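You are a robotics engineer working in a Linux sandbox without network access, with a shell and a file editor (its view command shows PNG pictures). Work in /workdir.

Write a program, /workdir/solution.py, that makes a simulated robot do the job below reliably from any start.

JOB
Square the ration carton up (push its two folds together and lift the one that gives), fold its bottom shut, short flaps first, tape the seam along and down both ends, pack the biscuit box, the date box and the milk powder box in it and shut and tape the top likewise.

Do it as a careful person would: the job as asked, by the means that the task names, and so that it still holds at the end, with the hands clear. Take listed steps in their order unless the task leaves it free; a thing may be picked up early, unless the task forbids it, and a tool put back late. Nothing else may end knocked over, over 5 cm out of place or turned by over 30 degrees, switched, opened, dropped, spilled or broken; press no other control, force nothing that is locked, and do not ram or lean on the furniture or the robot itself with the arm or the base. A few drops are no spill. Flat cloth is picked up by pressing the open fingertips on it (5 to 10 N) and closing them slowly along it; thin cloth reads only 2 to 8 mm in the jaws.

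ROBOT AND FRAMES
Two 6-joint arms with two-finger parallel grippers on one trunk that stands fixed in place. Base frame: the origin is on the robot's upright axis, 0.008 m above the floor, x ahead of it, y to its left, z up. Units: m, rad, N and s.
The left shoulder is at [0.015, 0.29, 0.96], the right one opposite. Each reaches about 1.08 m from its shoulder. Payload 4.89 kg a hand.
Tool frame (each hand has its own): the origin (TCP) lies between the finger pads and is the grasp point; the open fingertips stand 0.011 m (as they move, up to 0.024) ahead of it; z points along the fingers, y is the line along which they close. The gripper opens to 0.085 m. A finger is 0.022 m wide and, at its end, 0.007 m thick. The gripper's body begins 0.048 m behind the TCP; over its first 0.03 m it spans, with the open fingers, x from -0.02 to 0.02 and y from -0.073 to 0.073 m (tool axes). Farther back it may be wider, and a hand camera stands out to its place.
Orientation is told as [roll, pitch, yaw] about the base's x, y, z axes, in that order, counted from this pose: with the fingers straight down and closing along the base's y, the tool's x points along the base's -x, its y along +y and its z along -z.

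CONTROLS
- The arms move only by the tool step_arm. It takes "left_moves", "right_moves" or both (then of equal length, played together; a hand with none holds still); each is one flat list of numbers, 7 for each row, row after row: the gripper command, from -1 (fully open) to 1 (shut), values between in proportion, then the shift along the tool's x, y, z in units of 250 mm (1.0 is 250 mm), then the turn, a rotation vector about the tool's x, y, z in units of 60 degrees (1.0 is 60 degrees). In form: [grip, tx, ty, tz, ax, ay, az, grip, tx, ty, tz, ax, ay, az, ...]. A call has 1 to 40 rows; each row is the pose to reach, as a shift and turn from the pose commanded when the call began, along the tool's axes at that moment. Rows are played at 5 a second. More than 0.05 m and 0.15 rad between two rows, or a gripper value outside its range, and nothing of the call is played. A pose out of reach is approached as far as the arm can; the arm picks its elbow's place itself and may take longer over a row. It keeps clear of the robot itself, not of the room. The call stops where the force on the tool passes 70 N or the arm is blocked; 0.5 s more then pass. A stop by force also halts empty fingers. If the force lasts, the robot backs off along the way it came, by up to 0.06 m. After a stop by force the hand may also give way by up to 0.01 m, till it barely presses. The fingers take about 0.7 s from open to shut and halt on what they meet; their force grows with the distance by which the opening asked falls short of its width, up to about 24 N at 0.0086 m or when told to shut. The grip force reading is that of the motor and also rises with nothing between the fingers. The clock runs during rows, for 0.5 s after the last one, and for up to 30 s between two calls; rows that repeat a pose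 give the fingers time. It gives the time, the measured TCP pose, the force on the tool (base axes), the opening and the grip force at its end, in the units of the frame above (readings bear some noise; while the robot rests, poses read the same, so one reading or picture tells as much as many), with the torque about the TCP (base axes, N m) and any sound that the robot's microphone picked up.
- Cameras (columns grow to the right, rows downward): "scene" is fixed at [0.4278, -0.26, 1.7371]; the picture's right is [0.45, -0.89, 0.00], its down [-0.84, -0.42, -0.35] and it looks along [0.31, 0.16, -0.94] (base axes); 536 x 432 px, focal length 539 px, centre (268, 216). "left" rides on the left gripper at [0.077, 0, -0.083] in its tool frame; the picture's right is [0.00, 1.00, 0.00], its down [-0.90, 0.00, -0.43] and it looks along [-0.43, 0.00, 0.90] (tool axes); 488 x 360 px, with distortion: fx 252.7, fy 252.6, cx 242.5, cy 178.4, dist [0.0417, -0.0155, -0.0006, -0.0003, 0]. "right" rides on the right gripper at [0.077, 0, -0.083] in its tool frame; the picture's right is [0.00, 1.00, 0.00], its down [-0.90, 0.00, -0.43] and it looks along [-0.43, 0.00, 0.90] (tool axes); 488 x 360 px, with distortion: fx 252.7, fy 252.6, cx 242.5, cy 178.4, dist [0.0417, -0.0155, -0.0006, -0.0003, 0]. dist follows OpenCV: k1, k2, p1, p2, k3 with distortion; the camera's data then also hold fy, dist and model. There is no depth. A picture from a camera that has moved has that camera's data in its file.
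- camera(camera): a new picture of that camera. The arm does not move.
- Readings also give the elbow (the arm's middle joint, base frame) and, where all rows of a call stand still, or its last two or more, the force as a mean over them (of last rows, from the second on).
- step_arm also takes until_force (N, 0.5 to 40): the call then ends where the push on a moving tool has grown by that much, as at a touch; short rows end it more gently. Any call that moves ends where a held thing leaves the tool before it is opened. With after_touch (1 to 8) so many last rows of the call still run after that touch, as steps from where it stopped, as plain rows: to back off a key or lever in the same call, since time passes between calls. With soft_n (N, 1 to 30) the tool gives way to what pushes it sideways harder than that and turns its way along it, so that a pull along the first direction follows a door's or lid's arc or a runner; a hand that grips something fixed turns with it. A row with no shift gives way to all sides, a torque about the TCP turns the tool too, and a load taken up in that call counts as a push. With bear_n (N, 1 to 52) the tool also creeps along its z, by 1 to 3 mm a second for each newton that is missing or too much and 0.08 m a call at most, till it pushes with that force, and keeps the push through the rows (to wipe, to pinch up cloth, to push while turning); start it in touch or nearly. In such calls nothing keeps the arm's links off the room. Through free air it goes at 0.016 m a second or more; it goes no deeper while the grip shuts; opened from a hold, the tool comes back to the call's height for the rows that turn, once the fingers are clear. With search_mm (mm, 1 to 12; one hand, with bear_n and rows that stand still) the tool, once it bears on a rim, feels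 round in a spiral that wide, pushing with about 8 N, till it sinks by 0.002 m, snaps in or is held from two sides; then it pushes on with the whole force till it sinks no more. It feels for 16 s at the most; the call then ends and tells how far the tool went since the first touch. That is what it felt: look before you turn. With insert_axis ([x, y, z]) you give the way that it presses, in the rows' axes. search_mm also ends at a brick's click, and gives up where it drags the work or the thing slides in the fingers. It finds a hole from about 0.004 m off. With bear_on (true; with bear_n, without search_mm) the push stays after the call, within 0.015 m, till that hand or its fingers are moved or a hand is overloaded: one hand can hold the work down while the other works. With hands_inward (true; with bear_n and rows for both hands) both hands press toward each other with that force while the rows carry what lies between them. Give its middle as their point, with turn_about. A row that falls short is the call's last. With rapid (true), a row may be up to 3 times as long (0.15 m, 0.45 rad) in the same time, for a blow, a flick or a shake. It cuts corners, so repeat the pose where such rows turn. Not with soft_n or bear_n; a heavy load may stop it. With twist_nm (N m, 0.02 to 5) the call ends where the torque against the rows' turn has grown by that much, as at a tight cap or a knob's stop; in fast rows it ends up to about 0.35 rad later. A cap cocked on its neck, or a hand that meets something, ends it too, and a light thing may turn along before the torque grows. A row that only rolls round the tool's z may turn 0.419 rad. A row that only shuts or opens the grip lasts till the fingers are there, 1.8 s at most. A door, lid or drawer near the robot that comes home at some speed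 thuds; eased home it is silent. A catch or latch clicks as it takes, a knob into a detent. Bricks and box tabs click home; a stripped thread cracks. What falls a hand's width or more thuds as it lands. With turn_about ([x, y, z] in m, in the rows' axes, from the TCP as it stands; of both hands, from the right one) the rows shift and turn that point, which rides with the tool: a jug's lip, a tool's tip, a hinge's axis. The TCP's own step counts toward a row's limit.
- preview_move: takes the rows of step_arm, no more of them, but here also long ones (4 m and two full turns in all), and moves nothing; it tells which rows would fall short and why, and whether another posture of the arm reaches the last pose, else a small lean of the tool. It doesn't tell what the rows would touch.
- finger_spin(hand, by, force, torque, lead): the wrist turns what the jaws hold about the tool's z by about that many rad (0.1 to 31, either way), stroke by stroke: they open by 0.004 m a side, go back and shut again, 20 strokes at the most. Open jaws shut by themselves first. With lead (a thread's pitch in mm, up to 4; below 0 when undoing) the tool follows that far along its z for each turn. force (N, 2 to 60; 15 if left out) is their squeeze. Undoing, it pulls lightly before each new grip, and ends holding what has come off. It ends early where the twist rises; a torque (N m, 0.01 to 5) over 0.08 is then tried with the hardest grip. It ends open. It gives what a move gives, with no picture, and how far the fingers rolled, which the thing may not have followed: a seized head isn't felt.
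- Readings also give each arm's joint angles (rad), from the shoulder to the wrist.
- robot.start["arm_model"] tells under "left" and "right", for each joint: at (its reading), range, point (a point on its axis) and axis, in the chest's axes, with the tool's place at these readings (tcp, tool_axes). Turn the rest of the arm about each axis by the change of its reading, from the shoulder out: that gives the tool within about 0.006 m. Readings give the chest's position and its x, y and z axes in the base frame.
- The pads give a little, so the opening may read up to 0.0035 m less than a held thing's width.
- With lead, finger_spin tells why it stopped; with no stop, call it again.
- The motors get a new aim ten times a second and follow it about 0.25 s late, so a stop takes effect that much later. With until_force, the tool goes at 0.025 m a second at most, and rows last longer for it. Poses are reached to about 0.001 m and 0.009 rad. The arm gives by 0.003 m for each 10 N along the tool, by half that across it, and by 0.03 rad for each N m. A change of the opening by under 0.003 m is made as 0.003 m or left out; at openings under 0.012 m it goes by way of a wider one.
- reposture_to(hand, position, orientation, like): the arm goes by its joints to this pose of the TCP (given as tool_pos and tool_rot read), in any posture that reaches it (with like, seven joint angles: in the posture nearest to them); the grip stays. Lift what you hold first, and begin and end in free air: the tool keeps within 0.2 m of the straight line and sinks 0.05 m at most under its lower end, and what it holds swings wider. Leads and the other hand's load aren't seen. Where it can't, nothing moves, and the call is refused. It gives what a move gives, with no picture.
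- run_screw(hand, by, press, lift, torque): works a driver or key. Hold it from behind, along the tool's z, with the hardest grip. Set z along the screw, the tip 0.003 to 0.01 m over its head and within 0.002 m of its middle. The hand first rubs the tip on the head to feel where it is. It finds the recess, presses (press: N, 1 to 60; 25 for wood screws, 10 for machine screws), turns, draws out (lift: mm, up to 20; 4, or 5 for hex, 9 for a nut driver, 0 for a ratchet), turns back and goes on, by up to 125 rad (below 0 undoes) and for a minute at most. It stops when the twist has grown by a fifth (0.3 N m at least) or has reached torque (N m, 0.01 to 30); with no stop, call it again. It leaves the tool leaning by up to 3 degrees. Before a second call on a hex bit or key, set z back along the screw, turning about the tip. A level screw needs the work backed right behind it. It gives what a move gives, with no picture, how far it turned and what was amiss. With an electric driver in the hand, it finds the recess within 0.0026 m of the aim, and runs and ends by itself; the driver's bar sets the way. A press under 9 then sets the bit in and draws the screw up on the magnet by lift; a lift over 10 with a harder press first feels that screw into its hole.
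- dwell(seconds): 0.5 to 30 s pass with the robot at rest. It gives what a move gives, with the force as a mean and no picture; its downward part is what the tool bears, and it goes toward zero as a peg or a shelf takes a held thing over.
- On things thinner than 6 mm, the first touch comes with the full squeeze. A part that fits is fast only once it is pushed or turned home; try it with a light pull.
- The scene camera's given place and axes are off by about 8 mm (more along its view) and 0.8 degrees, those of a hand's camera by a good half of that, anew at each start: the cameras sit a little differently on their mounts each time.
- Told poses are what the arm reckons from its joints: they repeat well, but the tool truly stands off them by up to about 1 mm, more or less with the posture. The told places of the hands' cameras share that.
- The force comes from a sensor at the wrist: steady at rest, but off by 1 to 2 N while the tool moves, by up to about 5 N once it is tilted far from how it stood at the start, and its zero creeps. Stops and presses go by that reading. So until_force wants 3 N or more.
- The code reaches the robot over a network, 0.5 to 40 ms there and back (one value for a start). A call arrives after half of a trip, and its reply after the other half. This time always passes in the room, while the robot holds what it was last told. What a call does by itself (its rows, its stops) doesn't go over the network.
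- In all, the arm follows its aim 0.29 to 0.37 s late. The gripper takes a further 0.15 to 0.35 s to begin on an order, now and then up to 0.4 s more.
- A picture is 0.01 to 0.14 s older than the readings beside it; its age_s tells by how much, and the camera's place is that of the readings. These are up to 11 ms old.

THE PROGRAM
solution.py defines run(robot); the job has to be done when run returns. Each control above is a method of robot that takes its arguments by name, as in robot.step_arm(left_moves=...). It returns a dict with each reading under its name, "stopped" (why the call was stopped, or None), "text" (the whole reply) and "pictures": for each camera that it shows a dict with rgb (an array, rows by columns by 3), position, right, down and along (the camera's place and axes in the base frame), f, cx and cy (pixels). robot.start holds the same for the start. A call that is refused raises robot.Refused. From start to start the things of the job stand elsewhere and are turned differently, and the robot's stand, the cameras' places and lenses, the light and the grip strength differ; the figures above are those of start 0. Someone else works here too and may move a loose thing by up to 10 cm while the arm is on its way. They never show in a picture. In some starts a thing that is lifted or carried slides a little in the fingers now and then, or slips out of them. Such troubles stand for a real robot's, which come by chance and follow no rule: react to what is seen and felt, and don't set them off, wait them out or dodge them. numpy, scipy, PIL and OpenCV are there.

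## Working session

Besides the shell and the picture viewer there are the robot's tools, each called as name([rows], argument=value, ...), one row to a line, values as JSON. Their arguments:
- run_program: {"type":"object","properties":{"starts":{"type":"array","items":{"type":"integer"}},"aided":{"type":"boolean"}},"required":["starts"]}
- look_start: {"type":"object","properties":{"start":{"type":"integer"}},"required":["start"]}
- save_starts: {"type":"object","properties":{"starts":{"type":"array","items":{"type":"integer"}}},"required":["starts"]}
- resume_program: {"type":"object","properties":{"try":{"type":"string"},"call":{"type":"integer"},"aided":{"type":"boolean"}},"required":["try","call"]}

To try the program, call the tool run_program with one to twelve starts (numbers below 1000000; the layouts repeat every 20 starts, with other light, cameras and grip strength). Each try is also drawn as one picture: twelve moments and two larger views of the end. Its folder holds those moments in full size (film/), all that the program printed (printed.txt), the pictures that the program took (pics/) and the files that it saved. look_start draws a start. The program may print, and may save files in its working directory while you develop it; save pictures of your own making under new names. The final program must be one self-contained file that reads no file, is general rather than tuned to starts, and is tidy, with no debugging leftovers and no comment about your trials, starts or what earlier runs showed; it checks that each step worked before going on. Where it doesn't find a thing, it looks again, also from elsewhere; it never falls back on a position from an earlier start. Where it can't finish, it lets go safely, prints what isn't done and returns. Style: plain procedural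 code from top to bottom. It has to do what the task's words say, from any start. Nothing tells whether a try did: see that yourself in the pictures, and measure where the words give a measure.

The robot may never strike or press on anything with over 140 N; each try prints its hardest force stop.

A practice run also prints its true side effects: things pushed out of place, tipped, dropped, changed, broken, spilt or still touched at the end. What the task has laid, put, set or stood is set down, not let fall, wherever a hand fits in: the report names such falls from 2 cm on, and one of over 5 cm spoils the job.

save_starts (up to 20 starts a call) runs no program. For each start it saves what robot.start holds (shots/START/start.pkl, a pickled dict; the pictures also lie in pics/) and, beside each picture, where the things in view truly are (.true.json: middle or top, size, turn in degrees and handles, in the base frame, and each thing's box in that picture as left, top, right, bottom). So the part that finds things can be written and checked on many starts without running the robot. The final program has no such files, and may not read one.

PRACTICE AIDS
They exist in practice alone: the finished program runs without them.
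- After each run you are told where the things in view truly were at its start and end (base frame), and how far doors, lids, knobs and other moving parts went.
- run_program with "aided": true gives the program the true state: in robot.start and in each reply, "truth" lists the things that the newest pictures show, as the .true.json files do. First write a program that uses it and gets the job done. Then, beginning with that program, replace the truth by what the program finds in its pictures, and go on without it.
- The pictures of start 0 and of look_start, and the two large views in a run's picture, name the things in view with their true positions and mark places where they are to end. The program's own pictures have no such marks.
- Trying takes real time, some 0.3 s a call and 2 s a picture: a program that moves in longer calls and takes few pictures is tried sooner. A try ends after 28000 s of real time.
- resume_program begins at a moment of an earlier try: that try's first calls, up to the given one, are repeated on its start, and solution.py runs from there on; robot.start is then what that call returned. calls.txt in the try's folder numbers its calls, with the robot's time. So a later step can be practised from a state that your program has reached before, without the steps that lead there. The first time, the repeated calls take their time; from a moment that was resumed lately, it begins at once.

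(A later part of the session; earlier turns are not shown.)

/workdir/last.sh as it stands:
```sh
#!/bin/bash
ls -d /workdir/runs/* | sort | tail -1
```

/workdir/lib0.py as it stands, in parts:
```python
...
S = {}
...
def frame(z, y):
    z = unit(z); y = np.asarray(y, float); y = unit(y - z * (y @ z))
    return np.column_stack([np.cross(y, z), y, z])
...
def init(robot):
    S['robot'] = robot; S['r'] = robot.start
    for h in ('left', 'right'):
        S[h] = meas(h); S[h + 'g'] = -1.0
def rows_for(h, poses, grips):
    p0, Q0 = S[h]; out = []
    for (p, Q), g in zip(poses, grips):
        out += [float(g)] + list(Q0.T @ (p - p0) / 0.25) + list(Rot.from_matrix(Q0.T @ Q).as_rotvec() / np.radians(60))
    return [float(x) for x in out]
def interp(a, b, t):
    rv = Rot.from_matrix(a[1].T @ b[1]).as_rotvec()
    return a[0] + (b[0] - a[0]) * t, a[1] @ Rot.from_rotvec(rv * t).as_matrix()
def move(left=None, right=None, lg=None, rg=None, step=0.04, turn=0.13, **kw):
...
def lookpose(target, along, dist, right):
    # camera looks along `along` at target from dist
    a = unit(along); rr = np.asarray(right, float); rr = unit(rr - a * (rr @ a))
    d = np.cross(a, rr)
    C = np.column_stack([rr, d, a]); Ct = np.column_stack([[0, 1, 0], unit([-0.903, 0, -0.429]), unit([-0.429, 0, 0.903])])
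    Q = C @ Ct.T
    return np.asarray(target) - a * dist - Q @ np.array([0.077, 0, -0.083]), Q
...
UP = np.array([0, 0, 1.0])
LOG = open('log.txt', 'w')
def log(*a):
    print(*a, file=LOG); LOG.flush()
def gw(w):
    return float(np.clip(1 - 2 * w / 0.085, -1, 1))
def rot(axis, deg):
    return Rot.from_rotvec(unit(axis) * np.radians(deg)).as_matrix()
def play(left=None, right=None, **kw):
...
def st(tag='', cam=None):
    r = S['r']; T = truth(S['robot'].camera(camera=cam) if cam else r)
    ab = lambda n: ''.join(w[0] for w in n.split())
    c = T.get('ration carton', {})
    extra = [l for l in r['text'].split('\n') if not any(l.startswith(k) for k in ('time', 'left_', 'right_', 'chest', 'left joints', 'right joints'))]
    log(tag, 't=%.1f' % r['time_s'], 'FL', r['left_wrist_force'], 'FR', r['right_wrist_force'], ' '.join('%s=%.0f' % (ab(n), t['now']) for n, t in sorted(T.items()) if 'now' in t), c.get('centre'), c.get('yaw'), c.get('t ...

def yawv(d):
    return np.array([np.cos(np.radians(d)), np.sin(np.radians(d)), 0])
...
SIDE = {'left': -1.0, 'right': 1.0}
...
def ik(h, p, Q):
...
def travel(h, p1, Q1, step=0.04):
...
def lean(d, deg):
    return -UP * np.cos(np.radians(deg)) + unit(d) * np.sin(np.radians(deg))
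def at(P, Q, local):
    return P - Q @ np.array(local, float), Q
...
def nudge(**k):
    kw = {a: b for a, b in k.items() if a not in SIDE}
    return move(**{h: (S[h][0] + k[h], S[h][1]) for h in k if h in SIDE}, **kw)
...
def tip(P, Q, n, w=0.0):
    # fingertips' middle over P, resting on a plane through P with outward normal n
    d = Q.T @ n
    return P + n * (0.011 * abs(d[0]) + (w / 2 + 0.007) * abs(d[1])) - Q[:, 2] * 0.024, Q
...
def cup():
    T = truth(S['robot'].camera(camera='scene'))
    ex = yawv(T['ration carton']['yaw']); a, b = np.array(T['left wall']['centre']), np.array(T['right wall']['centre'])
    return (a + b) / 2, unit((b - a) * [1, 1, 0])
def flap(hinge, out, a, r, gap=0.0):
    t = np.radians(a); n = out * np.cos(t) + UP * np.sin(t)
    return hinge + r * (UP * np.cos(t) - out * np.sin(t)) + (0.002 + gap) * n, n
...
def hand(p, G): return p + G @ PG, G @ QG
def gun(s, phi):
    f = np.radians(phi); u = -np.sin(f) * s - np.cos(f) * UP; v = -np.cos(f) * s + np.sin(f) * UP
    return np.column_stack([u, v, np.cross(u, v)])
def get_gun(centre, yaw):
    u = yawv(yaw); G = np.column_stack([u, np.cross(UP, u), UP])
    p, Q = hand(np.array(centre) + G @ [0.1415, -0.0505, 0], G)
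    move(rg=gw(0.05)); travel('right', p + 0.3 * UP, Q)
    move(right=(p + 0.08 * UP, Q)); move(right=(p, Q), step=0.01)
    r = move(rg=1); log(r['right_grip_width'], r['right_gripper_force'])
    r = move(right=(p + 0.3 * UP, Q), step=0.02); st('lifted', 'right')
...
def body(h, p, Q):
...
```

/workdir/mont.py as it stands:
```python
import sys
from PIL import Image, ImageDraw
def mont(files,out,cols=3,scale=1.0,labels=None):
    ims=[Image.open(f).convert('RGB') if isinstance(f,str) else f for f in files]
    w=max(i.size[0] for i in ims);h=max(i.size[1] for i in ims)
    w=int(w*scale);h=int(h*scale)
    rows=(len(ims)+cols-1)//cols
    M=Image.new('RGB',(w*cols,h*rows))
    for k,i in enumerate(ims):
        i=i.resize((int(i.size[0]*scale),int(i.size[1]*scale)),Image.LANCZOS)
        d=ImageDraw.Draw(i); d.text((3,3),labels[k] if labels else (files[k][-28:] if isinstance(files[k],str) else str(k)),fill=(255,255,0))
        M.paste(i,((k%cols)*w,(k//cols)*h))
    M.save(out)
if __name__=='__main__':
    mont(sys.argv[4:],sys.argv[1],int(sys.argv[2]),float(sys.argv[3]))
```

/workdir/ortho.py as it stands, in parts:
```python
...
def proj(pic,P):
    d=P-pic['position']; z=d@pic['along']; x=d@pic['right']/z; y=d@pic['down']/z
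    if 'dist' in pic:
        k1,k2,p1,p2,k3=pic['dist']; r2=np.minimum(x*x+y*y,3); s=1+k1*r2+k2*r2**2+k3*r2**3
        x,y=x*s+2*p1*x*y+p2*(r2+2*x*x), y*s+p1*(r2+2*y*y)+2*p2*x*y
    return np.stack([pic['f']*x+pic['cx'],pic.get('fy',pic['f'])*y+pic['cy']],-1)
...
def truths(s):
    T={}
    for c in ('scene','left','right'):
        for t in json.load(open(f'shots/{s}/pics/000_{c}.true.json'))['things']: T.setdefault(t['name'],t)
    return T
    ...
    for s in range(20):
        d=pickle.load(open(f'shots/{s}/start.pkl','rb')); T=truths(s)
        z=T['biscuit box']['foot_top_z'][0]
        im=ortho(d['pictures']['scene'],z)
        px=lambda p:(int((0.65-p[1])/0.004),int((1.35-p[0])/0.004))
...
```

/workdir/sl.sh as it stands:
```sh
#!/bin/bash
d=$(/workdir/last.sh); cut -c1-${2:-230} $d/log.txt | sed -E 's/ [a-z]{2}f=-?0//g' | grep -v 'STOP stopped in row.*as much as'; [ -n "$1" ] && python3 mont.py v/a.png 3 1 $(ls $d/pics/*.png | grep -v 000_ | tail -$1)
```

```bash
cd /workdir && cat > t1.py <<'EOF'
exec(open('lib0.py').read().replace("open('log.txt', 'w')","open('/dev/null','w')"))
import itertools
for sy in (140,155,170,185):
  s=yawv(sy)
  print('s',sy)
  for cx in (0.42,0.5,0.58,0.66):
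   row=[]
   for cy in (0.2,0.1,0.0,-0.1,-0.2):
    Rs=[hand(np.array([cx,cy,0.735+H])+x*s+z*UP,gun(s,phi)) for H in (0.19,0.105) for x,z,phi in [(-0.15,-0.05,-3),(-0.14,0.02,-3),(0.0,0.012,0),(0.02,0.012,10),(0.04,0.012,30),(0.06,0.012,50),(0.09,0.012,70),(0.13,0.012,70),(0.136,-0.05,70)]]
    qs=[ik('right',*r) for r in Rs]
    if any(q is None for q in qs): row.append('unreach'.ljust(36)); continue
    qs=np.array(qs); B=np.vstack([body('right',*r)[9:] for r in Rs])
    row.append(('sh%.2f e%.2f-%.2f w%.2f z%.2f y%.2f'%(qs[:,1].min(),qs[:,2].min(),qs[:,2].max(),qs[:,3].max() if qs[:,3].min()>-0.5 else 9,(B[:,2]-B[:,3]).min(),(B[:,1]+B[:,3]).max())).ljust(36))
   print(cx,*row,sep='|')
EOF
python3 t1.py
```

```text
s 140
0.42|sh0.19 e1.07-1.91 w2.97 z0.83 y0.43 |sh0.01 e1.48-2.09 w2.96 z0.83 y0.33 |sh-0.19 e1.81-2.25 w3.17 z0.83 y0.23|sh-0.41 e2.03-2.43 w3.41 z0.83 y0.13|sh-0.66 e2.01-2.63 w3.69 z0.83 y0.03
0.5|sh0.31 e1.03-1.72 w2.96 z0.83 y0.43 |sh0.13 e1.44-1.92 w3.22 z0.83 y0.33 |sh-0.05 e1.78-2.13 w3.47 z0.83 y0.23|sh-0.24 e1.86-2.35 w3.74 z0.83 y0.13|sh-0.42 e1.85-2.56 w4.03 z0.82 y0.03
0.58|sh0.43 e0.95-1.53 w3.09 z0.83 y0.43 |sh0.26 e1.38-1.77 w3.37 z0.82 y0.33 |sh0.09 e1.59-2.01 w3.62 z0.82 y0.23 |sh-0.06 e1.65-2.23 w3.87 z0.82 y0.13|sh-0.24 e1.65-2.46 w4.18 z0.81 y0.03
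0.66|sh0.56 e0.83-1.34 w3.15 z0.82 y0.43 |sh0.39 e1.22-1.62 w3.43 z0.82 y0.33 |sh0.24 e1.34-1.87 w3.68 z0.81 y0.23 |sh0.09 e1.40-2.11 w3.94 z0.81 y0.13 |sh-0.06 e1.41-2.33 w4.21 z0.81 y0.03
s 155
0.42|sh0.22 e1.44-1.83 w3.39 z0.83 y0.34 |sh0.01 e1.70-2.09 w3.59 z0.83 y0.24 |sh-0.21 e1.82-2.34 w3.80 z0.83 y0.14|sh-0.45 e1.87-2.57 w4.02 z0.83 y0.04|sh-0.87 e1.85-2.84 w4.33 z0.83 y-0.06
0.5|sh0.31 e1.32-1.74 w3.51 z0.82 y0.34 |sh0.12 e1.50-2.02 w3.73 z0.82 y0.24 |sh-0.07 e1.62-2.27 w3.97 z0.81 y0.14|sh-0.32 e1.67-2.54 w4.25 z0.81 y0.04|sh-0.60 e1.67-2.79 w4.62 z0.81 y-0.01
0.58|sh0.41 e1.05-1.64 w3.59 z0.81 y0.34 |sh0.23 e1.25-1.93 w3.83 z0.81 y0.24 |sh0.04 e1.38-2.20 w4.07 z0.81 y0.14 |sh-0.16 e1.44-2.45 w4.35 z0.81 y0.04|sh-0.36 e1.44-2.68 w4.73 z0.81 y-0.01
0.66|sh0.51 e0.68-1.54 w3.62 z0.81 y0.34 |sh0.33 e0.93-1.84 w3.86 z0.81 y0.24 |sh0.16 e1.08-2.10 w4.10 z0.81 y0.14 |sh0.00 e1.15-2.33 w4.36 z0.81 y0.04 |sh-0.15 e1.16-2.58 w4.69 z0.81 y-0.04
s 170
0.42|sh0.19 e1.31-1.99 w3.85 z0.81 y0.25 |sh-0.04 e1.50-2.27 w4.07 z0.81 y0.15|sh-0.30 e1.63-2.54 w4.30 z0.81 y0.05|sh-0.65 e1.69-2.81 w4.61 z0.81 y-0.03|unreach                             
0.5|sh0.25 e1.06-1.95 w3.94 z0.81 y0.25 |sh0.04 e1.27-2.23 w4.18 z0.81 y0.15 |sh-0.19 e1.40-2.50 w4.45 z0.81 y0.05|sh-0.45 e1.47-2.76 w4.85 z0.81 y0.01|unreach                             
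0.58|sh0.33 e0.71-1.89 w3.99 z0.81 y0.25 |sh0.14 e0.97-2.16 w4.23 z0.81 y0.15 |sh-0.05 e1.12-2.43 w4.50 z0.81 y0.05|sh-0.25 e1.20-2.72 w4.91 z0.81 y-0.00|unreach                             
0.66|unreach                             |sh0.26 e0.51-2.11 w4.22 z0.81 y0.15 |sh0.09 e0.74-2.38 w4.48 z0.81 y0.05 |sh-0.08 e0.85-2.65 w4.82 z0.81 y-0.05|sh-0.30 e0.87-2.95 w9.00 z0.81 y-0.15
s 185
0.42|sh0.10 e1.04-2.21 w4.26 z0.81 y0.21 |sh-0.14 e1.27-2.49 w4.53 z0.81 y0.11|sh-0.42 e1.42-2.76 w4.92 z0.81 y0.01|unreach                             |unreach                             
0.5|sh0.17 e0.71-2.22 w4.31 z0.81 y0.21 |sh-0.03 e0.99-2.50 w4.60 z0.81 y0.11|sh-0.30 e1.16-2.79 w9.00 z0.81 y0.02|unreach                             |unreach                             
0.58|unreach                             |sh0.08 e0.57-2.48 w4.59 z0.81 y0.11 |sh-0.15 e0.81-2.77 w9.00 z0.81 y0.01|unreach                             |unreach                             
0.66|unreach                             |unreach                             |unreach                             |sh-0.20 e0.40-2.96 w9.00 z0.81 y-0.09|sh-1.22 e0.48-3.04 w3.02 z0.83 y0.06
```

```bash
cd /workdir && cat > e10.py <<'EOF'
def run(robot):
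    init(robot); S['leftg'] = S['rightg'] = -1
    P = np.array([0.5, 0.05, 1.12])
    move(left=(P, frame(-UP, [0, 1, 0])), right=lookpose(P + 0.08 * UP, [0, 1, -0.35], 0.33, [1, 0, 0])); st('', 'right')
    move(left=(np.array([0.5, 0.3, 1.15]), frame(-UP, [0, 1, 0])), right=(np.array([0.5, -0.3, 1.15]), frame(-UP, [0, 1, 0])))
    move(left=lookpose([0.0, 0, 0.9], [-0.8, -0.2, -0.6], 0.55, [0, 1, 0])); st('', 'left')
    move(left=(np.array([0.5, 0.3, 1.15]), frame(-UP, [0, 1, 0])))
    for sy in (150, 165, 180):
      s = yawv(sy)
      travel('right', *hand(np.array([0.5, -0.1, 1.0]), gun(s, 30)))
      for cx in (0.4, 0.5, 0.6):
        for cy in (0.15, 0.05, -0.05):
            r = robot.preview_move(right_moves=rows_for('right', [hand(np.array([cx, cy, 0.785]) + 0.136 * s, gun(s, 72))], [1]))
            log(sy, cx, cy, r['text'][:130].replace('\n', ' '))
EOF
cat lib0.py e10.py > solution.py
```

```text
(no output)
```

resume_program(try="019_start16", call=89, aided=true)

```text
start 16: the program ran to its end; ended at 242 s after 36 calls; force stops 0; side effects: none; picture: runs/028_start16/film.png
truly, at the start (base frame, m): ration carton middle [0.419, -0.167, 0.742], turned -85.0 degrees; biscuit box middle [0.298, 0.154, 0.758], turned -78.0 degrees; ration carton inside top [0.375, -0.171, 0.829], turned -85.0 degrees; date box middle [0.413, 0.021, 0.756], turned 152.0 degrees; milk powder box middle [0.532, 0.141, 0.76], turned -12.0 degrees; ration carton back top flap middle [0.529, -0.327, 0.752], turned to 0.0 degrees (shut 90.0, open 0.0); ration carton back wall middle [0.435, -0.336, 0.752], turned to 178.0 degrees (shut 90.0, open 0.0); red tape gun middle [0.49, -0.603, 0.769], turned 15.0 degrees; ration carton back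 bottom flap middle [0.342, -0.345, 0.752], turned to 0.0 degrees (shut 90.0, open 0.0); ration carton front top flap middle [0.512, -0.158, 0.742], turned to 0.0 degrees (shut 90.0, open 0.0); leaflet middle [0.819, -0.214, 0.873], turned -85.0 degrees; ration carton left top flap middle [0.505, -0.124, 0.749], turned to 0.0 degrees (shut 90.0, open 0.0); ration carton left wall middle [0.416, -0.132, 0.749], turned to 2.0 degrees (shut 90.0, open 0.0); ration carton front bottom flap middle [0.326, -0.176, 0.742], turned to 0.0 degrees (shut 90.0, open 0.0); ration carton left bottom flap middle [0.326, -0.141, 0.749], turned to 0.0 degrees (shut 90.0, open 0.0)
truly, at the end (base frame, m): ration carton middle [0.442, -0.078, 0.877], turned -92.0 degrees; biscuit box middle [0.65, 0.35, 0.758], turned 0.0 degrees; ration carton inside top [0.529, -0.08, 0.922], turned -92.0 degrees; date box middle [0.8, 0.2, 0.756], turned 180.0 degrees; milk powder box middle [0.799, 0.33, 0.76], turned 0.0 degrees; ration carton front bottom flap middle [0.442, -0.078, 0.971], turned to -0.0 degrees (shut 90.0, open 0.0); ration carton right bottom flap middle [0.526, -0.201, 0.967], turned to -1.3 degrees (shut 90.0, open 0.0); ration carton left bottom flap middle [0.532, 0.044, 0.967], turned to 0.0 degrees (shut 90.0, open 0.0); ration carton back bottom flap middle [0.616, -0.079, 0.971], turned to 0.0 degrees (shut 90.0, open 0.0); ration carton left wall middle [0.532, 0.044, 0.877], turned to 91.2 degrees (shut 90.0, open 0.0); ration carton back wall middle [0.616, -0.079, 0.877], turned to 88.8 degrees (shut 90.0, open 0.0); ration carton front top flap middle [0.442, -0.078, 0.783], turned to 0.2 degrees (shut 90.0, open 0.0); ration carton right top flap middle [0.526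, -0.2, 0.787], turned to -0.0 degrees (shut 90.0, open 0.0); ration carton left top flap middle [0.532, 0.044, 0.787], turned to 0.2 degrees (shut 90.0, open 0.0); ration carton back top flap middle [0.616, -0.079, 0.783], turned to 0.1 degrees (shut 90.0, open 0.0)
truly, parts that move: ration carton back top flap turns from 90 (shut) to 0 (open) degrees: 0 at the start, 0 to 0.1 on the way, 0.1 at the end; ration carton back wall turns from 90 (shut) to 0 (open) degrees: 178 at the start, 88.8 to 178 on the way, 88.8 at the end; ration carton back bottom flap turns from 90 (shut) to 0 (open) degrees: 0 at the start, 0 to 0 on the way, 0 at the end; ration carton front top flap turns from 90 (shut) to 0 (open) degrees: 0 at the start, 0 to 0.2 on the way, 0.2 at the end; ration carton left top flap turns from 90 (shut) to 0 (open) degrees: 0 at the start, 0 to 0.2 on the way, 0.2 at the end; ration carton left wall turns from 90 (shut) to 0 (open) degrees: 2 at the start, 2 to 91.2 on the way, 91.2 at the end; ration carton front bottom flap turns from 90 (shut) to 0 (open) degrees: 0 at the start, 0 to 0 on the way, -0 at the end; ration carton left bottom flap turns from 90 (shut) to 0 (open) degrees: 0 at the start, 0 to 0 on the way, 0 at the end
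```

```bash
cd /workdir && d=$(./last.sh); cut -c1-150 $d/log.txt; python3 mont.py v/a.png 2 1.5 $(ls $d/pics/*.png | tail -2)
```

```text
 t=225.9 FL [0.1, 1.2, 0.3] FR [0.3, -1.0, -0.7] bbf=0 btf=0 bw=89 fbf=-0 ftf=0 lbf=0 ltf=0 lw=91 rbf=-1 rtf=-0 rw=91 [0.442, -0.078, 0.877] -92.0 90 
 t=232.9 FL [0.6, -1.3, 2.6] FR [-0.7, 0.4, 0.4] bbf=0 btf=0 bw=89 fbf=-0 ftf=0 lbf=0 ltf=0 lw=91 rbf=-1 rtf=-0 rw=91 [0.442, -0.078, 0.877] -92.0 90 
150 0.4 0.15 right hand would fall short: row 1 (row 1: the arm would meet the other arm; short by 0.173 m and 0.209 rad; no clear posture reac
150 0.4 0.05 right hand would fall short: row 1 (row 1: the arm would meet the robot's body; short by 0.131 m and 0.192 rad; no clear posture r
150 0.4 -0.05 right hand would fall short: row 1 (row 1: the arm would meet the robot's body; short by 0.137 m and 0.209 rad; no clear posture r
150 0.5 0.15 right hand would fall short: row 1 (row 1: the arm would meet the other arm; short by 0.122 m and 0.175 rad; no clear posture reac
150 0.5 0.05 right hand would fall short: row 1 (row 1: the arm would meet the robot's body; short by 0.024 m and 0.035 rad; no clear posture r
150 0.5 -0.05 right hand would fall short: row 1 (row 1: the arm would meet the robot's body; short by 0.023 m and 0.035 rad; no clear posture r
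150 0.6 0.15 right hand would fall short: row 1 (row 1: the arm would meet the other arm; short by 0.089 m and 0.122 rad; no clear posture reac
150 0.6 0.05 right hand would fall short: row 1 (row 1: the arm would meet the robot's body; short by 0.022 m and 0.035 rad; no clear posture r
150 0.6 -0.05 right hand would fall short: row 1 (row 1: the arm would meet the robot's body; short by 0.022 m and 0.035 rad; another posture of
165 0.4 0.15 right hand would fall short: row 1 (row 1: the arm would meet the robot's body; short by 0.156 m and 0.192 rad; no clear posture r
165 0.4 0.05 right hand would fall short: row 1 (row 1: the arm would meet the robot's body; short by 0.115 m and 0.175 rad; no clear posture r
165 0.4 -0.05 right hand would fall short: row 1 (row 1: the arm would meet the robot's body; short by 0.028 m and 0.035 rad; no clear posture r
165 0.5 0.15 right hand would fall short: row 1 (row 1: the arm would meet the robot's body; short by 0.036 m and 0.052 rad; no clear posture r
165 0.5 0.05 right hand would fall short: row 1 (row 1: the arm would meet the robot's body; short by 0.032 m and 0.052 rad; no clear posture r
165 0.5 -0.05 right hand would fall short: row 1 (row 1: the arm would meet the robot's body; short by 0.031 m and 0.052 rad; no clear posture r
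165 0.6 0.15 right hand would fall short: row 1 (row 1: the arm would meet the robot's body; short by 0.029 m and 0.052 rad; another posture of
165 0.6 0.05 right hand would fall short: row 1 (row 1: the arm would meet the robot's body; short by 0.025 m and 0.052 rad; another posture of
165 0.6 -0.05 right hand would fall short: row 1 (row 1: the arm would meet the robot's body; short by 0.023 m and 0.052 rad; no clear posture r
180 0.4 0.15 right hand would fall short: row 1 (row 1: the arm would meet the robot's body; short by 0.062 m and 0.087 rad; no clear posture r
180 0.4 0.05 right hand would fall short: row 1 (row 1: the arm would meet the robot's body; short by 0.038 m and 0.052 rad; another posture of
180 0.4 -0.05 right hand would fall short: row 1 (row 1: the arm would meet the robot's body; short by 0.26 m and 0.419 rad; another posture of 
180 0.5 0.15 right hand would fall short: row 1 (row 1: the arm would meet the robot's body; short by 0.038 m and 0.052 rad; another posture of
180 0.5 0.05 right hand would fall short: row 1 (row 1: the arm would meet the robot's body; short by 0.035 m and 0.052 rad; no clear posture r
180 0.5 -0.05 right hand would fall short: row 1 (row 1: the arm would meet the robot's body; short by 0.201 m and 0.367 rad; another posture of
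180 0.6 0.15 right hand would fall short: row 1 (row 1: the arm would meet the robot's body; short by 0.028 m and 0.052 rad; another posture of
180 0.6 0.05 right hand would fall short: row 1 (row 1: the arm would meet the robot's body; short by 0.024 m and 0.052 rad; no clear posture r
180 0.6 -0.05 right hand would fall short: row 1 (row 1: the arm would meet the robot's body; short by 0.117 m and 0.244 rad; another posture of
```

View /workdir/v/a.png

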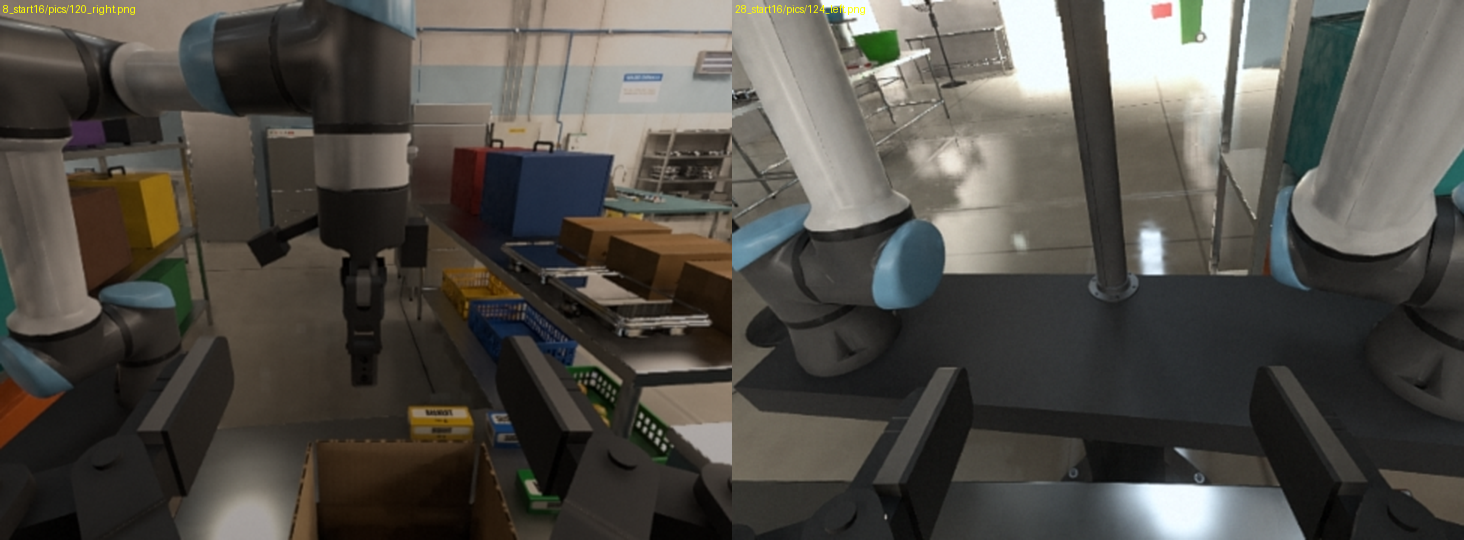

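```bash
cd /workdir && cat ortho.py && cat > t2.py <<'EOF'
import numpy as np, cv2, pickle
from ortho import *
ims=[]
for s in range(20):
    T=truths(s); st=pickle.load(open(f'shots/{s}/start.pkl','rb')); pic=st['pictures']['scene']
    z=T['ration carton']['foot_top_z'][0] if 'ration carton' in T else T['leaflet']['foot_top_z'][0]
    res=0.0045
    X,Y=np.meshgrid(np.arange(1.3,0.1,-res),np.arange(0.65,-0.85,-res),indexing='ij')
    uv=proj(pic,np.stack([X,Y,np.full_like(X,z)],-1).reshape(-1,3)).reshape(*X.shape,2).astype(np.float32)
    im=cv2.remap(np.ascontiguousarray(pic['rgb'][...,::-1]),uv[...,0],uv[...,1],cv2.INTER_LINEAR)
    im=(255*(im/255.)**0.7).astype(np.uint8)
    px=lambda x,y:(int((0.65-y)/res),int((1.3-x)/res))
    cv2.drawMarker(im,px(0.53,0.03),(0,255,0),markerSize=10)
    cv2.putText(im,str(s),(5,20),0,0.7,(0,255,255),2); ims.append(im)
cv2.imwrite('v/a.png',np.vstack([np.hstack(ims[i:i+5]) for i in range(0,20,5)]))
EOF
python3 t2.py
```

```text
import numpy as np, cv2, pickle, json
from PIL import Image
from mont import mont
def proj(pic,P):
    d=P-pic['position']; z=d@pic['along']; x=d@pic['right']/z; y=d@pic['down']/z
    if 'dist' in pic:
        k1,k2,p1,p2,k3=pic['dist']; r2=np.minimum(x*x+y*y,3); s=1+k1*r2+k2*r2**2+k3*r2**3
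        x,y=x*s+2*p1*x*y+p2*(r2+2*x*x), y*s+p1*(r2+2*y*y)+2*p2*x*y
    return np.stack([pic['f']*x+pic['cx'],pic.get('fy',pic['f'])*y+pic['cy']],-1)
def ortho(pic,z,x0=0,x1=1.35,y0=-0.95,y1=0.65,res=0.004):
    X,Y=np.meshgrid(np.arange(x1,x0,-res),np.arange(y1,y0,-res),indexing='ij')
    uv=proj(pic,np.stack([X,Y,np.full_like(X,z)],-1)).astype(np.float32)
    return cv2.remap(pic['rgb'],uv[...,0],uv[...,1],cv2.INTER_LINEAR)
def truths(s):
    T={}
    for c in ('scene','left','right'):
        for t in json.load(open(f'shots/{s}/pics/000_{c}.true.json'))['things']: T.setdefault(t['name'],t)
    return T
def loadpic(f):
    d=json.load(open(f[:-4]+'.json')); d={k:(np.array(v) if isinstance(v,list) else v) for k,v in d.items()}; d['rgb']=np.array(Image.open(f).convert('RGB')); return d
if __name__=='__main__':
    ims=[]
    for s in range(20):
        d=pickle.load(open(f'shots/{s}/start.pkl','rb')); T=truths(s)
        z=T['biscuit box']['foot_top_z'][0]
        im=ortho(d['pictures']['scene'],z)
        px=lambda p:(int((0.65-p[1])/0.004),int((1.35-p[0])/0.004))
        for n in('leaflet','red tape gun'):
            if n in T:
                t=T[n];a=np.radians(t['yaw']);u=np.array([np.cos(a),np.sin(a)])*t['size'][0]/2;v=np.array([-np.sin(a),np.cos(a)])*t['size'][1]/2;c=np.array(t['centre'][:2])
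                cv2.polylines(im,[np.array([px(c+u+v),px(c+u-v),px(c-u-v),px(c-u+v)])],True,(0,255,0))
        for y in(-.42,.42): cv2.circle(im,px((0.06,y)),5,(255,0,0),-1)
        ims.append(Image.fromarray(im)); p=d['pictures']['scene']; print(s,p['position'],p['along'],p['f'],d['left_tool_pos'],d['right_tool_pos'])
    mont(ims,'v/a.png',5,1)Traceback (most recent call last):
  File "/workdir/t2.py", line 6, in <module>
    z=T['ration carton']['foot_top_z'][0] if 'ration carton' in T else T['leaflet']['foot_top_z'][0]
                                                                       ~^^^^^^^^^^^
KeyError: 'leaflet'
```

View /workdir/v/a.png

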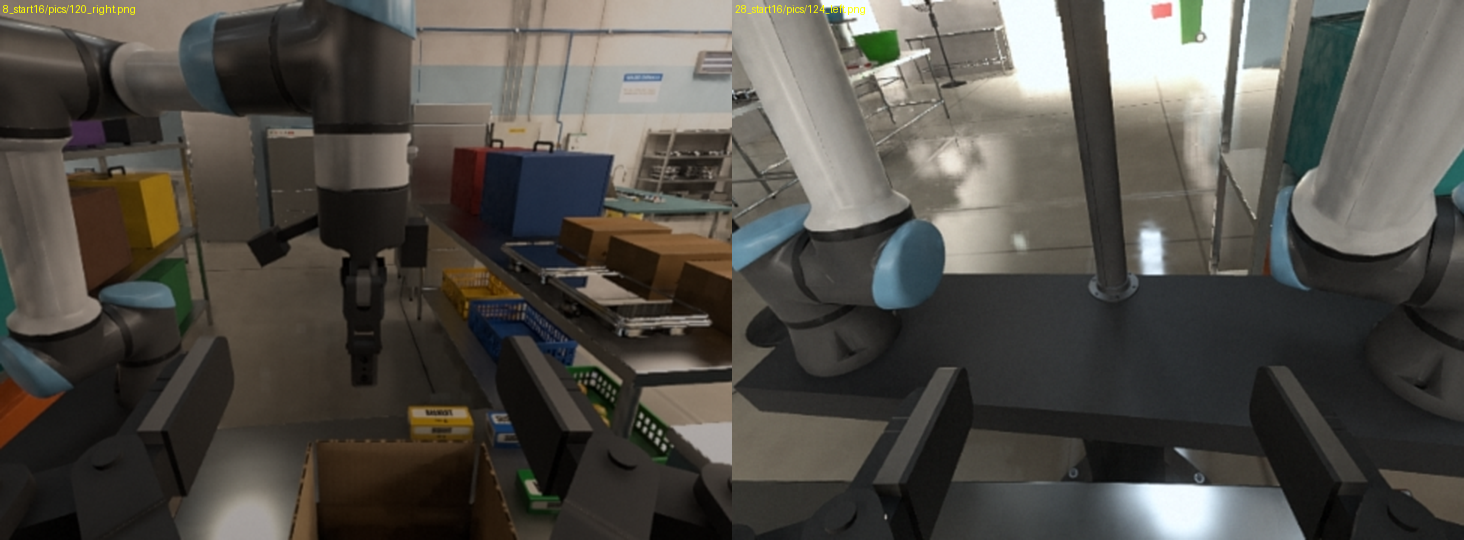

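```bash
cd /workdir && sed -i "s/    z=T\['ration carton'\].*/    z=T['biscuit box']['foot_top_z'][0]/" t2.py && python3 t2.py
```

```text
(no output)
```

View /workdir/v/a.png

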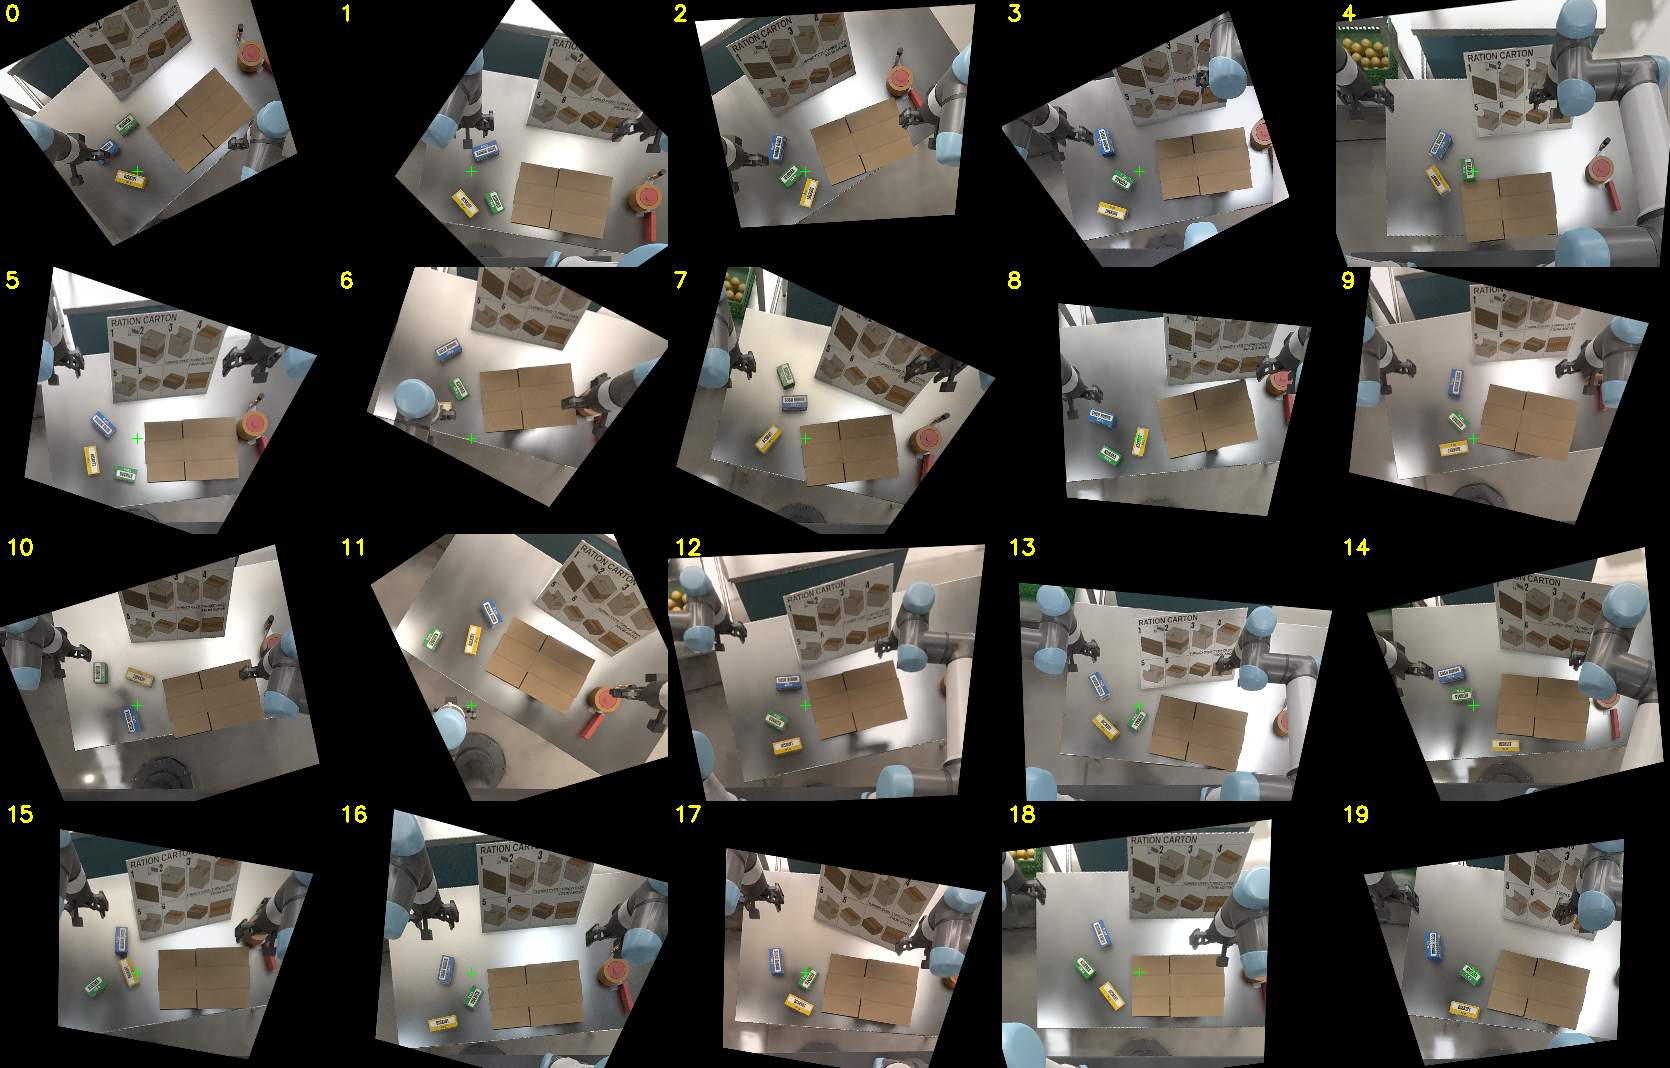

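```bash
cd /workdir && cat >> lib0.py <<'EOF'
def over(P, z): return P[0] + z * UP, P[1]
def swing(C0, ex0, C1, ex1):
    def pose(h, t, z):
        a = np.degrees(np.arctan2(np.cross(ex0, ex1)[2], ex0 @ ex1)); ex = rot(UP, a * t) @ ex0
        return C0 + (C1 - C0) * t + SIDE[h] * 0.122 * ex + (0.115 + z) * UP, frame(-UP, -ex)
    move(**{h: pose(h, 0, 0.07) for h in SIDE}, lg=gw(0.06), rg=gw(0.06)); move(**{h: pose(h, 0, 0) for h in SIDE}, step=0.015); st('around')
    move(lg=gw(0.012), rg=gw(0.012)); r = move(lg=1, rg=1); st('pinched'); log(r['left_grip_width'], r['right_grip_width'], r['left_gripper_force'])
    move(**{h: pose(h, 0, 0.06) for h in SIDE}, step=0.015); st('up')
    play(**{h: [pose(h, t, 0.06) for t in np.linspace(0, 1, 20)] for h in SIDE}); st('swung')
    move(**{h: pose(h, 1, 0) for h in SIDE}, step=0.008); st('down', 'scene')
    move(lg=gw(0.04), rg=gw(0.04)); move(**{h: pose(h, 1, 0.07) for h in SIDE}); st('free')
def shut(C, s):
    b = np.cross(s, UP)
    def RS(a, gap=0.0):
        P, n = flap(C + 0.047 * UP + 0.122 * s, s, a, np.interp(a, [0, 90], [0.06, 0.04]), gap)
        return tip(P, rot(UP, 20) @ frame(lean(-s, 45), b), n)
    def LS(a, gap=0.0):
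        P, n = flap(C + 0.047 * UP - 0.122 * s - 0.004 * b, -s, a, np.interp(a, [40, 90], [0.068, 0.0795]), gap)
        return at(P, frame(lean(-b, 15), s), [-0.011, -0.0425, 0.011])
    def RL(a, gap=0.0):
        P, n = flap(C + 0.051 * UP - 0.087 * b - 0.03 * s, -b, a, 0.065, gap)
        return tip(P, frame(lean(b, np.interp(a, [50, 90], [55, 35])), s), n)
    def LL(a, gap=0.0):
        P, n = flap(C + 0.051 * UP + 0.087 * b + 0.04 * s, b, a, np.interp(a, [40, 90], [0.066, 0.062]), gap)
        return at(P, frame(lean(-s, 20), b), [0.011, 0.025, 0.021])
    move(lg=-1, rg=1)
    move(left=over(S['left'], 0.05), right=(S['right'][0] - 0.25 * b + 0.15 * s, S['right'][1]))
    move(left=over(LS(0, 0.015), 0.06)); move(right=over(RS(0, 0.02), 0.06))
    move(left=LS(0, 0.015), right=RS(0, 0.015)); move(left=LS(0), right=RS(0)); st('pre')
    A = np.linspace(0, 94, 30)
    play(left=[LS(a) for a in A], right=[RS(np.interp(a, [0, 30, 65], [0, 35, 95])) for a in A]); st('shorts', 'scene')
    nudge(right=0.13 * UP + 0.03 * s); st('handed')
    move(right=over(RL(0, 0.03), 0.06)); move(right=RL(0, 0.015)); move(right=RL(0)); st('pre')
    play(right=[RL(a) for a in np.linspace(0, 30, 8)])
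    st('30'); play(right=[RL(a) for a in np.linspace(30, 58, 8)]); st('58', 'scene')
    nudge(left=0.02 * UP + 0.005 * b, step=0.005); nudge(left=0.11 * UP + 0.02 * b); st('left out')
    move(left=over(LL(0, 0.03), 0.06))
    play(right=[RL(a) for a in np.linspace(58, 90, 8)]); st('90'); move(right=RL(90, -0.005)); st('press')
    move(left=LL(0, 0.015)); move(left=LL(0)); st('pre')
    play(left=[LL(a) for a in np.linspace(0, 45, 12)]); st('45')
    play(left=[LL(a) for a in np.linspace(45, 90, 12)]); st('90', 'scene'); move(left=LL(90, -0.007)); st('press')
    nudge(right=0.1 * UP - 0.05 * b); move(left=LL(90, -0.007)); st('right out', 'left')
EOF
cat > e11.py <<'EOF'
def run(robot):
    init(robot)
    C0, ex0 = cup(); s = yawv(162); C = np.array([0.53, 0.03, 0.877])
    swing(C0, ex0, C, -s); log(cup())
    shut(C, s)
    get_gun([0.49, -0.603, 0.769], 15)
EOF
cat lib0.py e11.py > solution.py
```

```text
(no output)
```

resume_program(try="019_start16", call=89, aided=true)

```text
start 16: the program ran to its end; ended at 307 s after 48 calls; force stops 3, the hardest at 108 N; side effects: ration gun is still touched; ration carton front bottom is still touched; picture: runs/029_start16/film.png
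truly, at the start (base frame, m): ration carton middle [0.419, -0.167, 0.742], turned -85.0 degrees; biscuit box middle [0.298, 0.154, 0.758], turned -78.0 degrees; ration carton inside top [0.375, -0.171, 0.829], turned -85.0 degrees; date box middle [0.413, 0.021, 0.756], turned 152.0 degrees; milk powder box middle [0.532, 0.141, 0.76], turned -12.0 degrees; ration carton back top flap middle [0.529, -0.327, 0.752], turned to 0.0 degrees (shut 90.0, open 0.0); ration carton back wall middle [0.435, -0.336, 0.752], turned to 178.0 degrees (shut 90.0, open 0.0); red tape gun middle [0.49, -0.603, 0.769], turned 15.0 degrees; ration carton back bottom flap middle [0.342, -0.345, 0.752], turned to 0.0 degrees (shut 90.0, open 0.0); ration carton front top flap middle [0.512, -0.158, 0.742], turned to 0.0 degrees (shut 90.0, open 0.0); leaflet middle [0.819, -0.214, 0.873], turned -85.0 degrees; ration carton left top flap middle [0.505, -0.124, 0.749], turned to 0.0 degrees (shut 90.0, open 0.0); ration carton left wall middle [0.416, -0.132, 0.749], turned to 2.0 degrees (shut 90.0, open 0.0); ration carton front bottom flap middle [0.326, -0.176, 0.742], turned to 0.0 degrees (shut 90.0, open 0.0); ration carton left bottom flap middle [0.326, -0.141, 0.749], turned to 0.0 degrees (shut 90.0, open 0.0)
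truly, at the end (base frame, m): ration carton middle [0.531, 0.012, 0.874], turned 2.0 degrees; biscuit box middle [0.65, 0.35, 0.758], turned 0.0 degrees; ration carton inside top [0.528, 0.097, 0.921], turned 2.0 degrees; date box middle [0.8, 0.2, 0.756], turned 180.0 degrees; milk powder box middle [0.799, 0.33, 0.76], turned 0.0 degrees; ration carton front bottom flap middle [0.531, 0.016, 0.967], turned to 10.3 degrees (shut 90.0, open 0.0); red tape gun middle [0.489, -0.604, 1.069], turned 15.0 degrees; ration carton left bottom flap middle [0.452, 0.093, 0.925], turned to 87.9 degrees (shut 90.0, open 0.0); ration carton right bottom flap middle [0.614, 0.1, 0.942], turned to 65.1 degrees (shut 90.0, open 0.0); ration carton back bottom flap middle [0.532, 0.182, 0.973], turned to -0.1 degrees (shut 90.0, open 0.0); ration carton left wall middle [0.409, 0.095, 0.877], turned to 87.7 degrees (shut 90.0, open 0.0); ration carton back wall middle [0.531, 0.185, 0.88], turned to 92.3 degrees (shut 90.0, open 0.0); ration carton right wall middle [0.653, 0.103, 0.877], turned to 87.7 degrees (shut 90.0, open 0.0); ration carton front top flap middle [0.53, 0.026, 0.782], turned to 15.2 degrees (shut 90.0, open 0.0); ration carton left top flap middle [0.408, 0.098, 0.787], turned to -1.0 degrees (shut 90.0, open 0.0); ration carton back top flap middle [0.531, 0.188, 0.786], turned to 1.0 degrees (shut 90.0, open 0.0)
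truly, parts that move: ration carton back top flap turns from 90 (shut) to 0 (open) degrees: 0 at the start, -0.1 to 8.9 on the way, 1 at the end; ration carton back wall turns from 90 (shut) to 0 (open) degrees: 178 at the start, 88.8 to 178 on the way, 92.3 at the end; ration carton back bottom flap turns from 90 (shut) to 0 (open) degrees: 0 at the start, -0.1 to 0 on the way, -0.1 at the end; ration carton front top flap turns from 90 (shut) to 0 (open) degrees: 0 at the start, -2.3 to 16.7 on the way, 15.2 at the end; ration carton left top flap turns from 90 (shut) to 0 (open) degrees: 0 at the start, -1 to 0.2 on the way, -1 at the end; ration carton left wall turns from 90 (shut) to 0 (open) degrees: 2 at the start, 2 to 91.2 on the way, 87.7 at the end; ration carton front bottom flap turns from 90 (shut) to 0 (open) degrees: 0 at the start, 0 to 40.7 on the way, 10.3 at the end; ration carton left bottom flap turns from 90 (shut) to 0 (open) degrees: 0 at the start, -0.2 to 92.6 on the way, 87.9 at the end
```

```bash
cd /workdir && ./sl.sh 6 | sed -E 's/ (lw|rw)=[-0-9]+//g'
```

```text
around t=225.4 FL [-0.5, 1.2, 0.7] FR [0.1, 0.3, 0.5] bw=89 rbf=-1 [0.442, -0.078, 0.877] -92.0 90 
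pinched t=228.3 FL [-0.5, 1.0, 0.8] FR [-0.1, 0.5, 0.5] bw=90 [0.442, -0.076, 0.877] -92.0 90 
0.0036 0.0036 27.4
up t=230.0 FL [-0.2, 0.5, 0.4] FR [-0.3, 0.0, -0.9] bw=90 [0.442, -0.076, 0.937] -92.0 90 
swung t=234.6 FL [0.2, 1.0, 0.0] FR [-0.1, 0.4, -0.9] bw=90 [0.504, -0.053, 0.937] -18.0 90 
down t=236.9 FL [-0.3, 0.9, 0.4] FR [-0.5, 0.4, -0.4] bw=90 [0.504, -0.054, 0.877] -18.0 90 
free t=239.4 FL [0.1, 0.9, 0.5] FR [0.2, -0.1, 0.0] bw=90 [0.504, -0.054, 0.877] -18.0 90 
(array([0.5305, 0.029 , 0.877 ]), array([ 0.9499, -0.3125,  0.    ]))
pre t=250.1 FL [-1.1, 1.2, 1.1] FR [-0.4, -1.4, 0.1] bw=90 [0.504, -0.054, 0.877] -18.0 90 
shorts t=256.7 FL [-0.6, 1.7, 5.9] FR [0.4, -1.7, 1.5] bw=90 lbf=92 rbf=92 [0.499, -0.053, 0.877] -18.0 90 
handed t=258.2 FL [0.2, 2.1, 5.1] FR [-0.2, -1.0, 0.6] bw=90 lbf=92 rbf=92 [0.499, -0.053, 0.877] -18.0 90 
pre t=262.7 FL [-0.4, 0.9, 5.4] FR [0.3, -2.5, 0.0] bw=90 fbf=1 lbf=93 rbf=93 [0.498, -0.052, 0.877] -18.0 90 
30 t=265.0 FL [-0.4, 2.8, 4.9] FR [-0.5, -5.9, 4.6] btf=7 bw=92 fbf=17 ftf=-1 lbf=93 rbf=93 [0.504, -0.038, 0.877] -16.0 90 
58 t=267.2 FL [-0.3, 2.8, 5.1] FR [0.0, -5.4, 9.4] btf=7 bw=92 fbf=41 ftf=-1 lbf=92 rbf=93 [0.504, -0.038, 0.877] -16.0 90 
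left out t=270.1 FL [-0.3, 0.7, 0.6] FR [0.2, -4.3, 7.3] btf=9 bw=92 fbf=39 ftf=-2 lbf=89 rbf=84 [0.504, -0.036, 0.877] -16.0 90 
90 t=275.6 FL [-0.5, 0.9, 1.4] FR [0.6, -0.7, 0.5] btf=2 bw=92 fbf=16 ftf=-1 lbf=88 rbf=74 [0.525, 0.013, 0.877] -11.0 90 
press t=276.5 FL [-0.6, 1.0, 1.4] FR [0.5, -0.5, 0.5] btf=2 bw=92 fbf=16 ftf=-1 lbf=88 rbf=74 [0.525, 0.014, 0.877] -11.0 90 
pre t=278.4 FL [-0.3, 1.0, 0.9] FR [0.5, -0.4, 0.1] btf=2 bw=92 fbf=16 ftf=-1 lbf=88 rbf=74 [0.525, 0.014, 0.877] -11.0 90 
45 t=281.4 FL [5.1, 4.3, 25.0] FR [-0.1, -3.9, -0.8] btf=1 bw=92 fbf=12 ftf=8 lbf=88 rbf=69 [0.525, 0.011, 0.876] -5.0 89 
STOP stopped in row 12 (left hand): the force on the tool passed its limit at 77 N (the readings are from after the stop) (hand on the other arm); the commanded pose is now the measured one 
90 t=284.5 FL [-3.4, 6.2, 25.3] FR [1.8, -8.1, -1.0] bw=92 fbf=10 ftf=17 lbf=88 rbf=65 [0.526, 0.008, 0.873] 2.0 87 ['stops so far: 1, the hardest at 77 N', 'stopped in row 12 (left hand): the
STOP stopped in row 2 (left hand): the force on the tool passed its limit at 98 N (the readings are from after the stop) (hand on the other arm); the commanded pose is now the measured one 
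press t=285.6 FL [-5.3, 4.8, 27.9] FR [-0.9, -9.1, -1.6] btf=1 bw=92 fbf=10 ftf=16 lbf=88 rbf=65 [0.527, 0.008, 0.873] 2.0 87 ['stops so far: 2, the hardest at 98 N', 'stopped in row 2 (left hand): t
STOP stopped in row 2 (left hand): the force on the tool passed its limit at 108 N (the readings are from after the stop); the commanded pose is now the measured one 
right out t=288.5 FL [3.6, 1.6, 17.7] FR [-0.1, -0.8, 0.3] btf=1 bw=92 fbf=10 ftf=17 lbf=88 ltf=-1 rbf=65 rtf=2 [0.531, 0.009, 0.873] 2.0 88 ['stops so far: 3, the hardest at 108 N', 'stopped in row 2 (left hand
0.022 31.9
lifted t=307.1 FL [2.0, 0.8, 13.0] FR [-0.3, -1.1, -3.9] btf=1 bw=92 fbf=10 ftf=15 lbf=88 ltf=-1 rbf=65 [0.531, 0.012, 0.874] 2.0 88 ['stops so far: 3, the hardest at 108 N']
```

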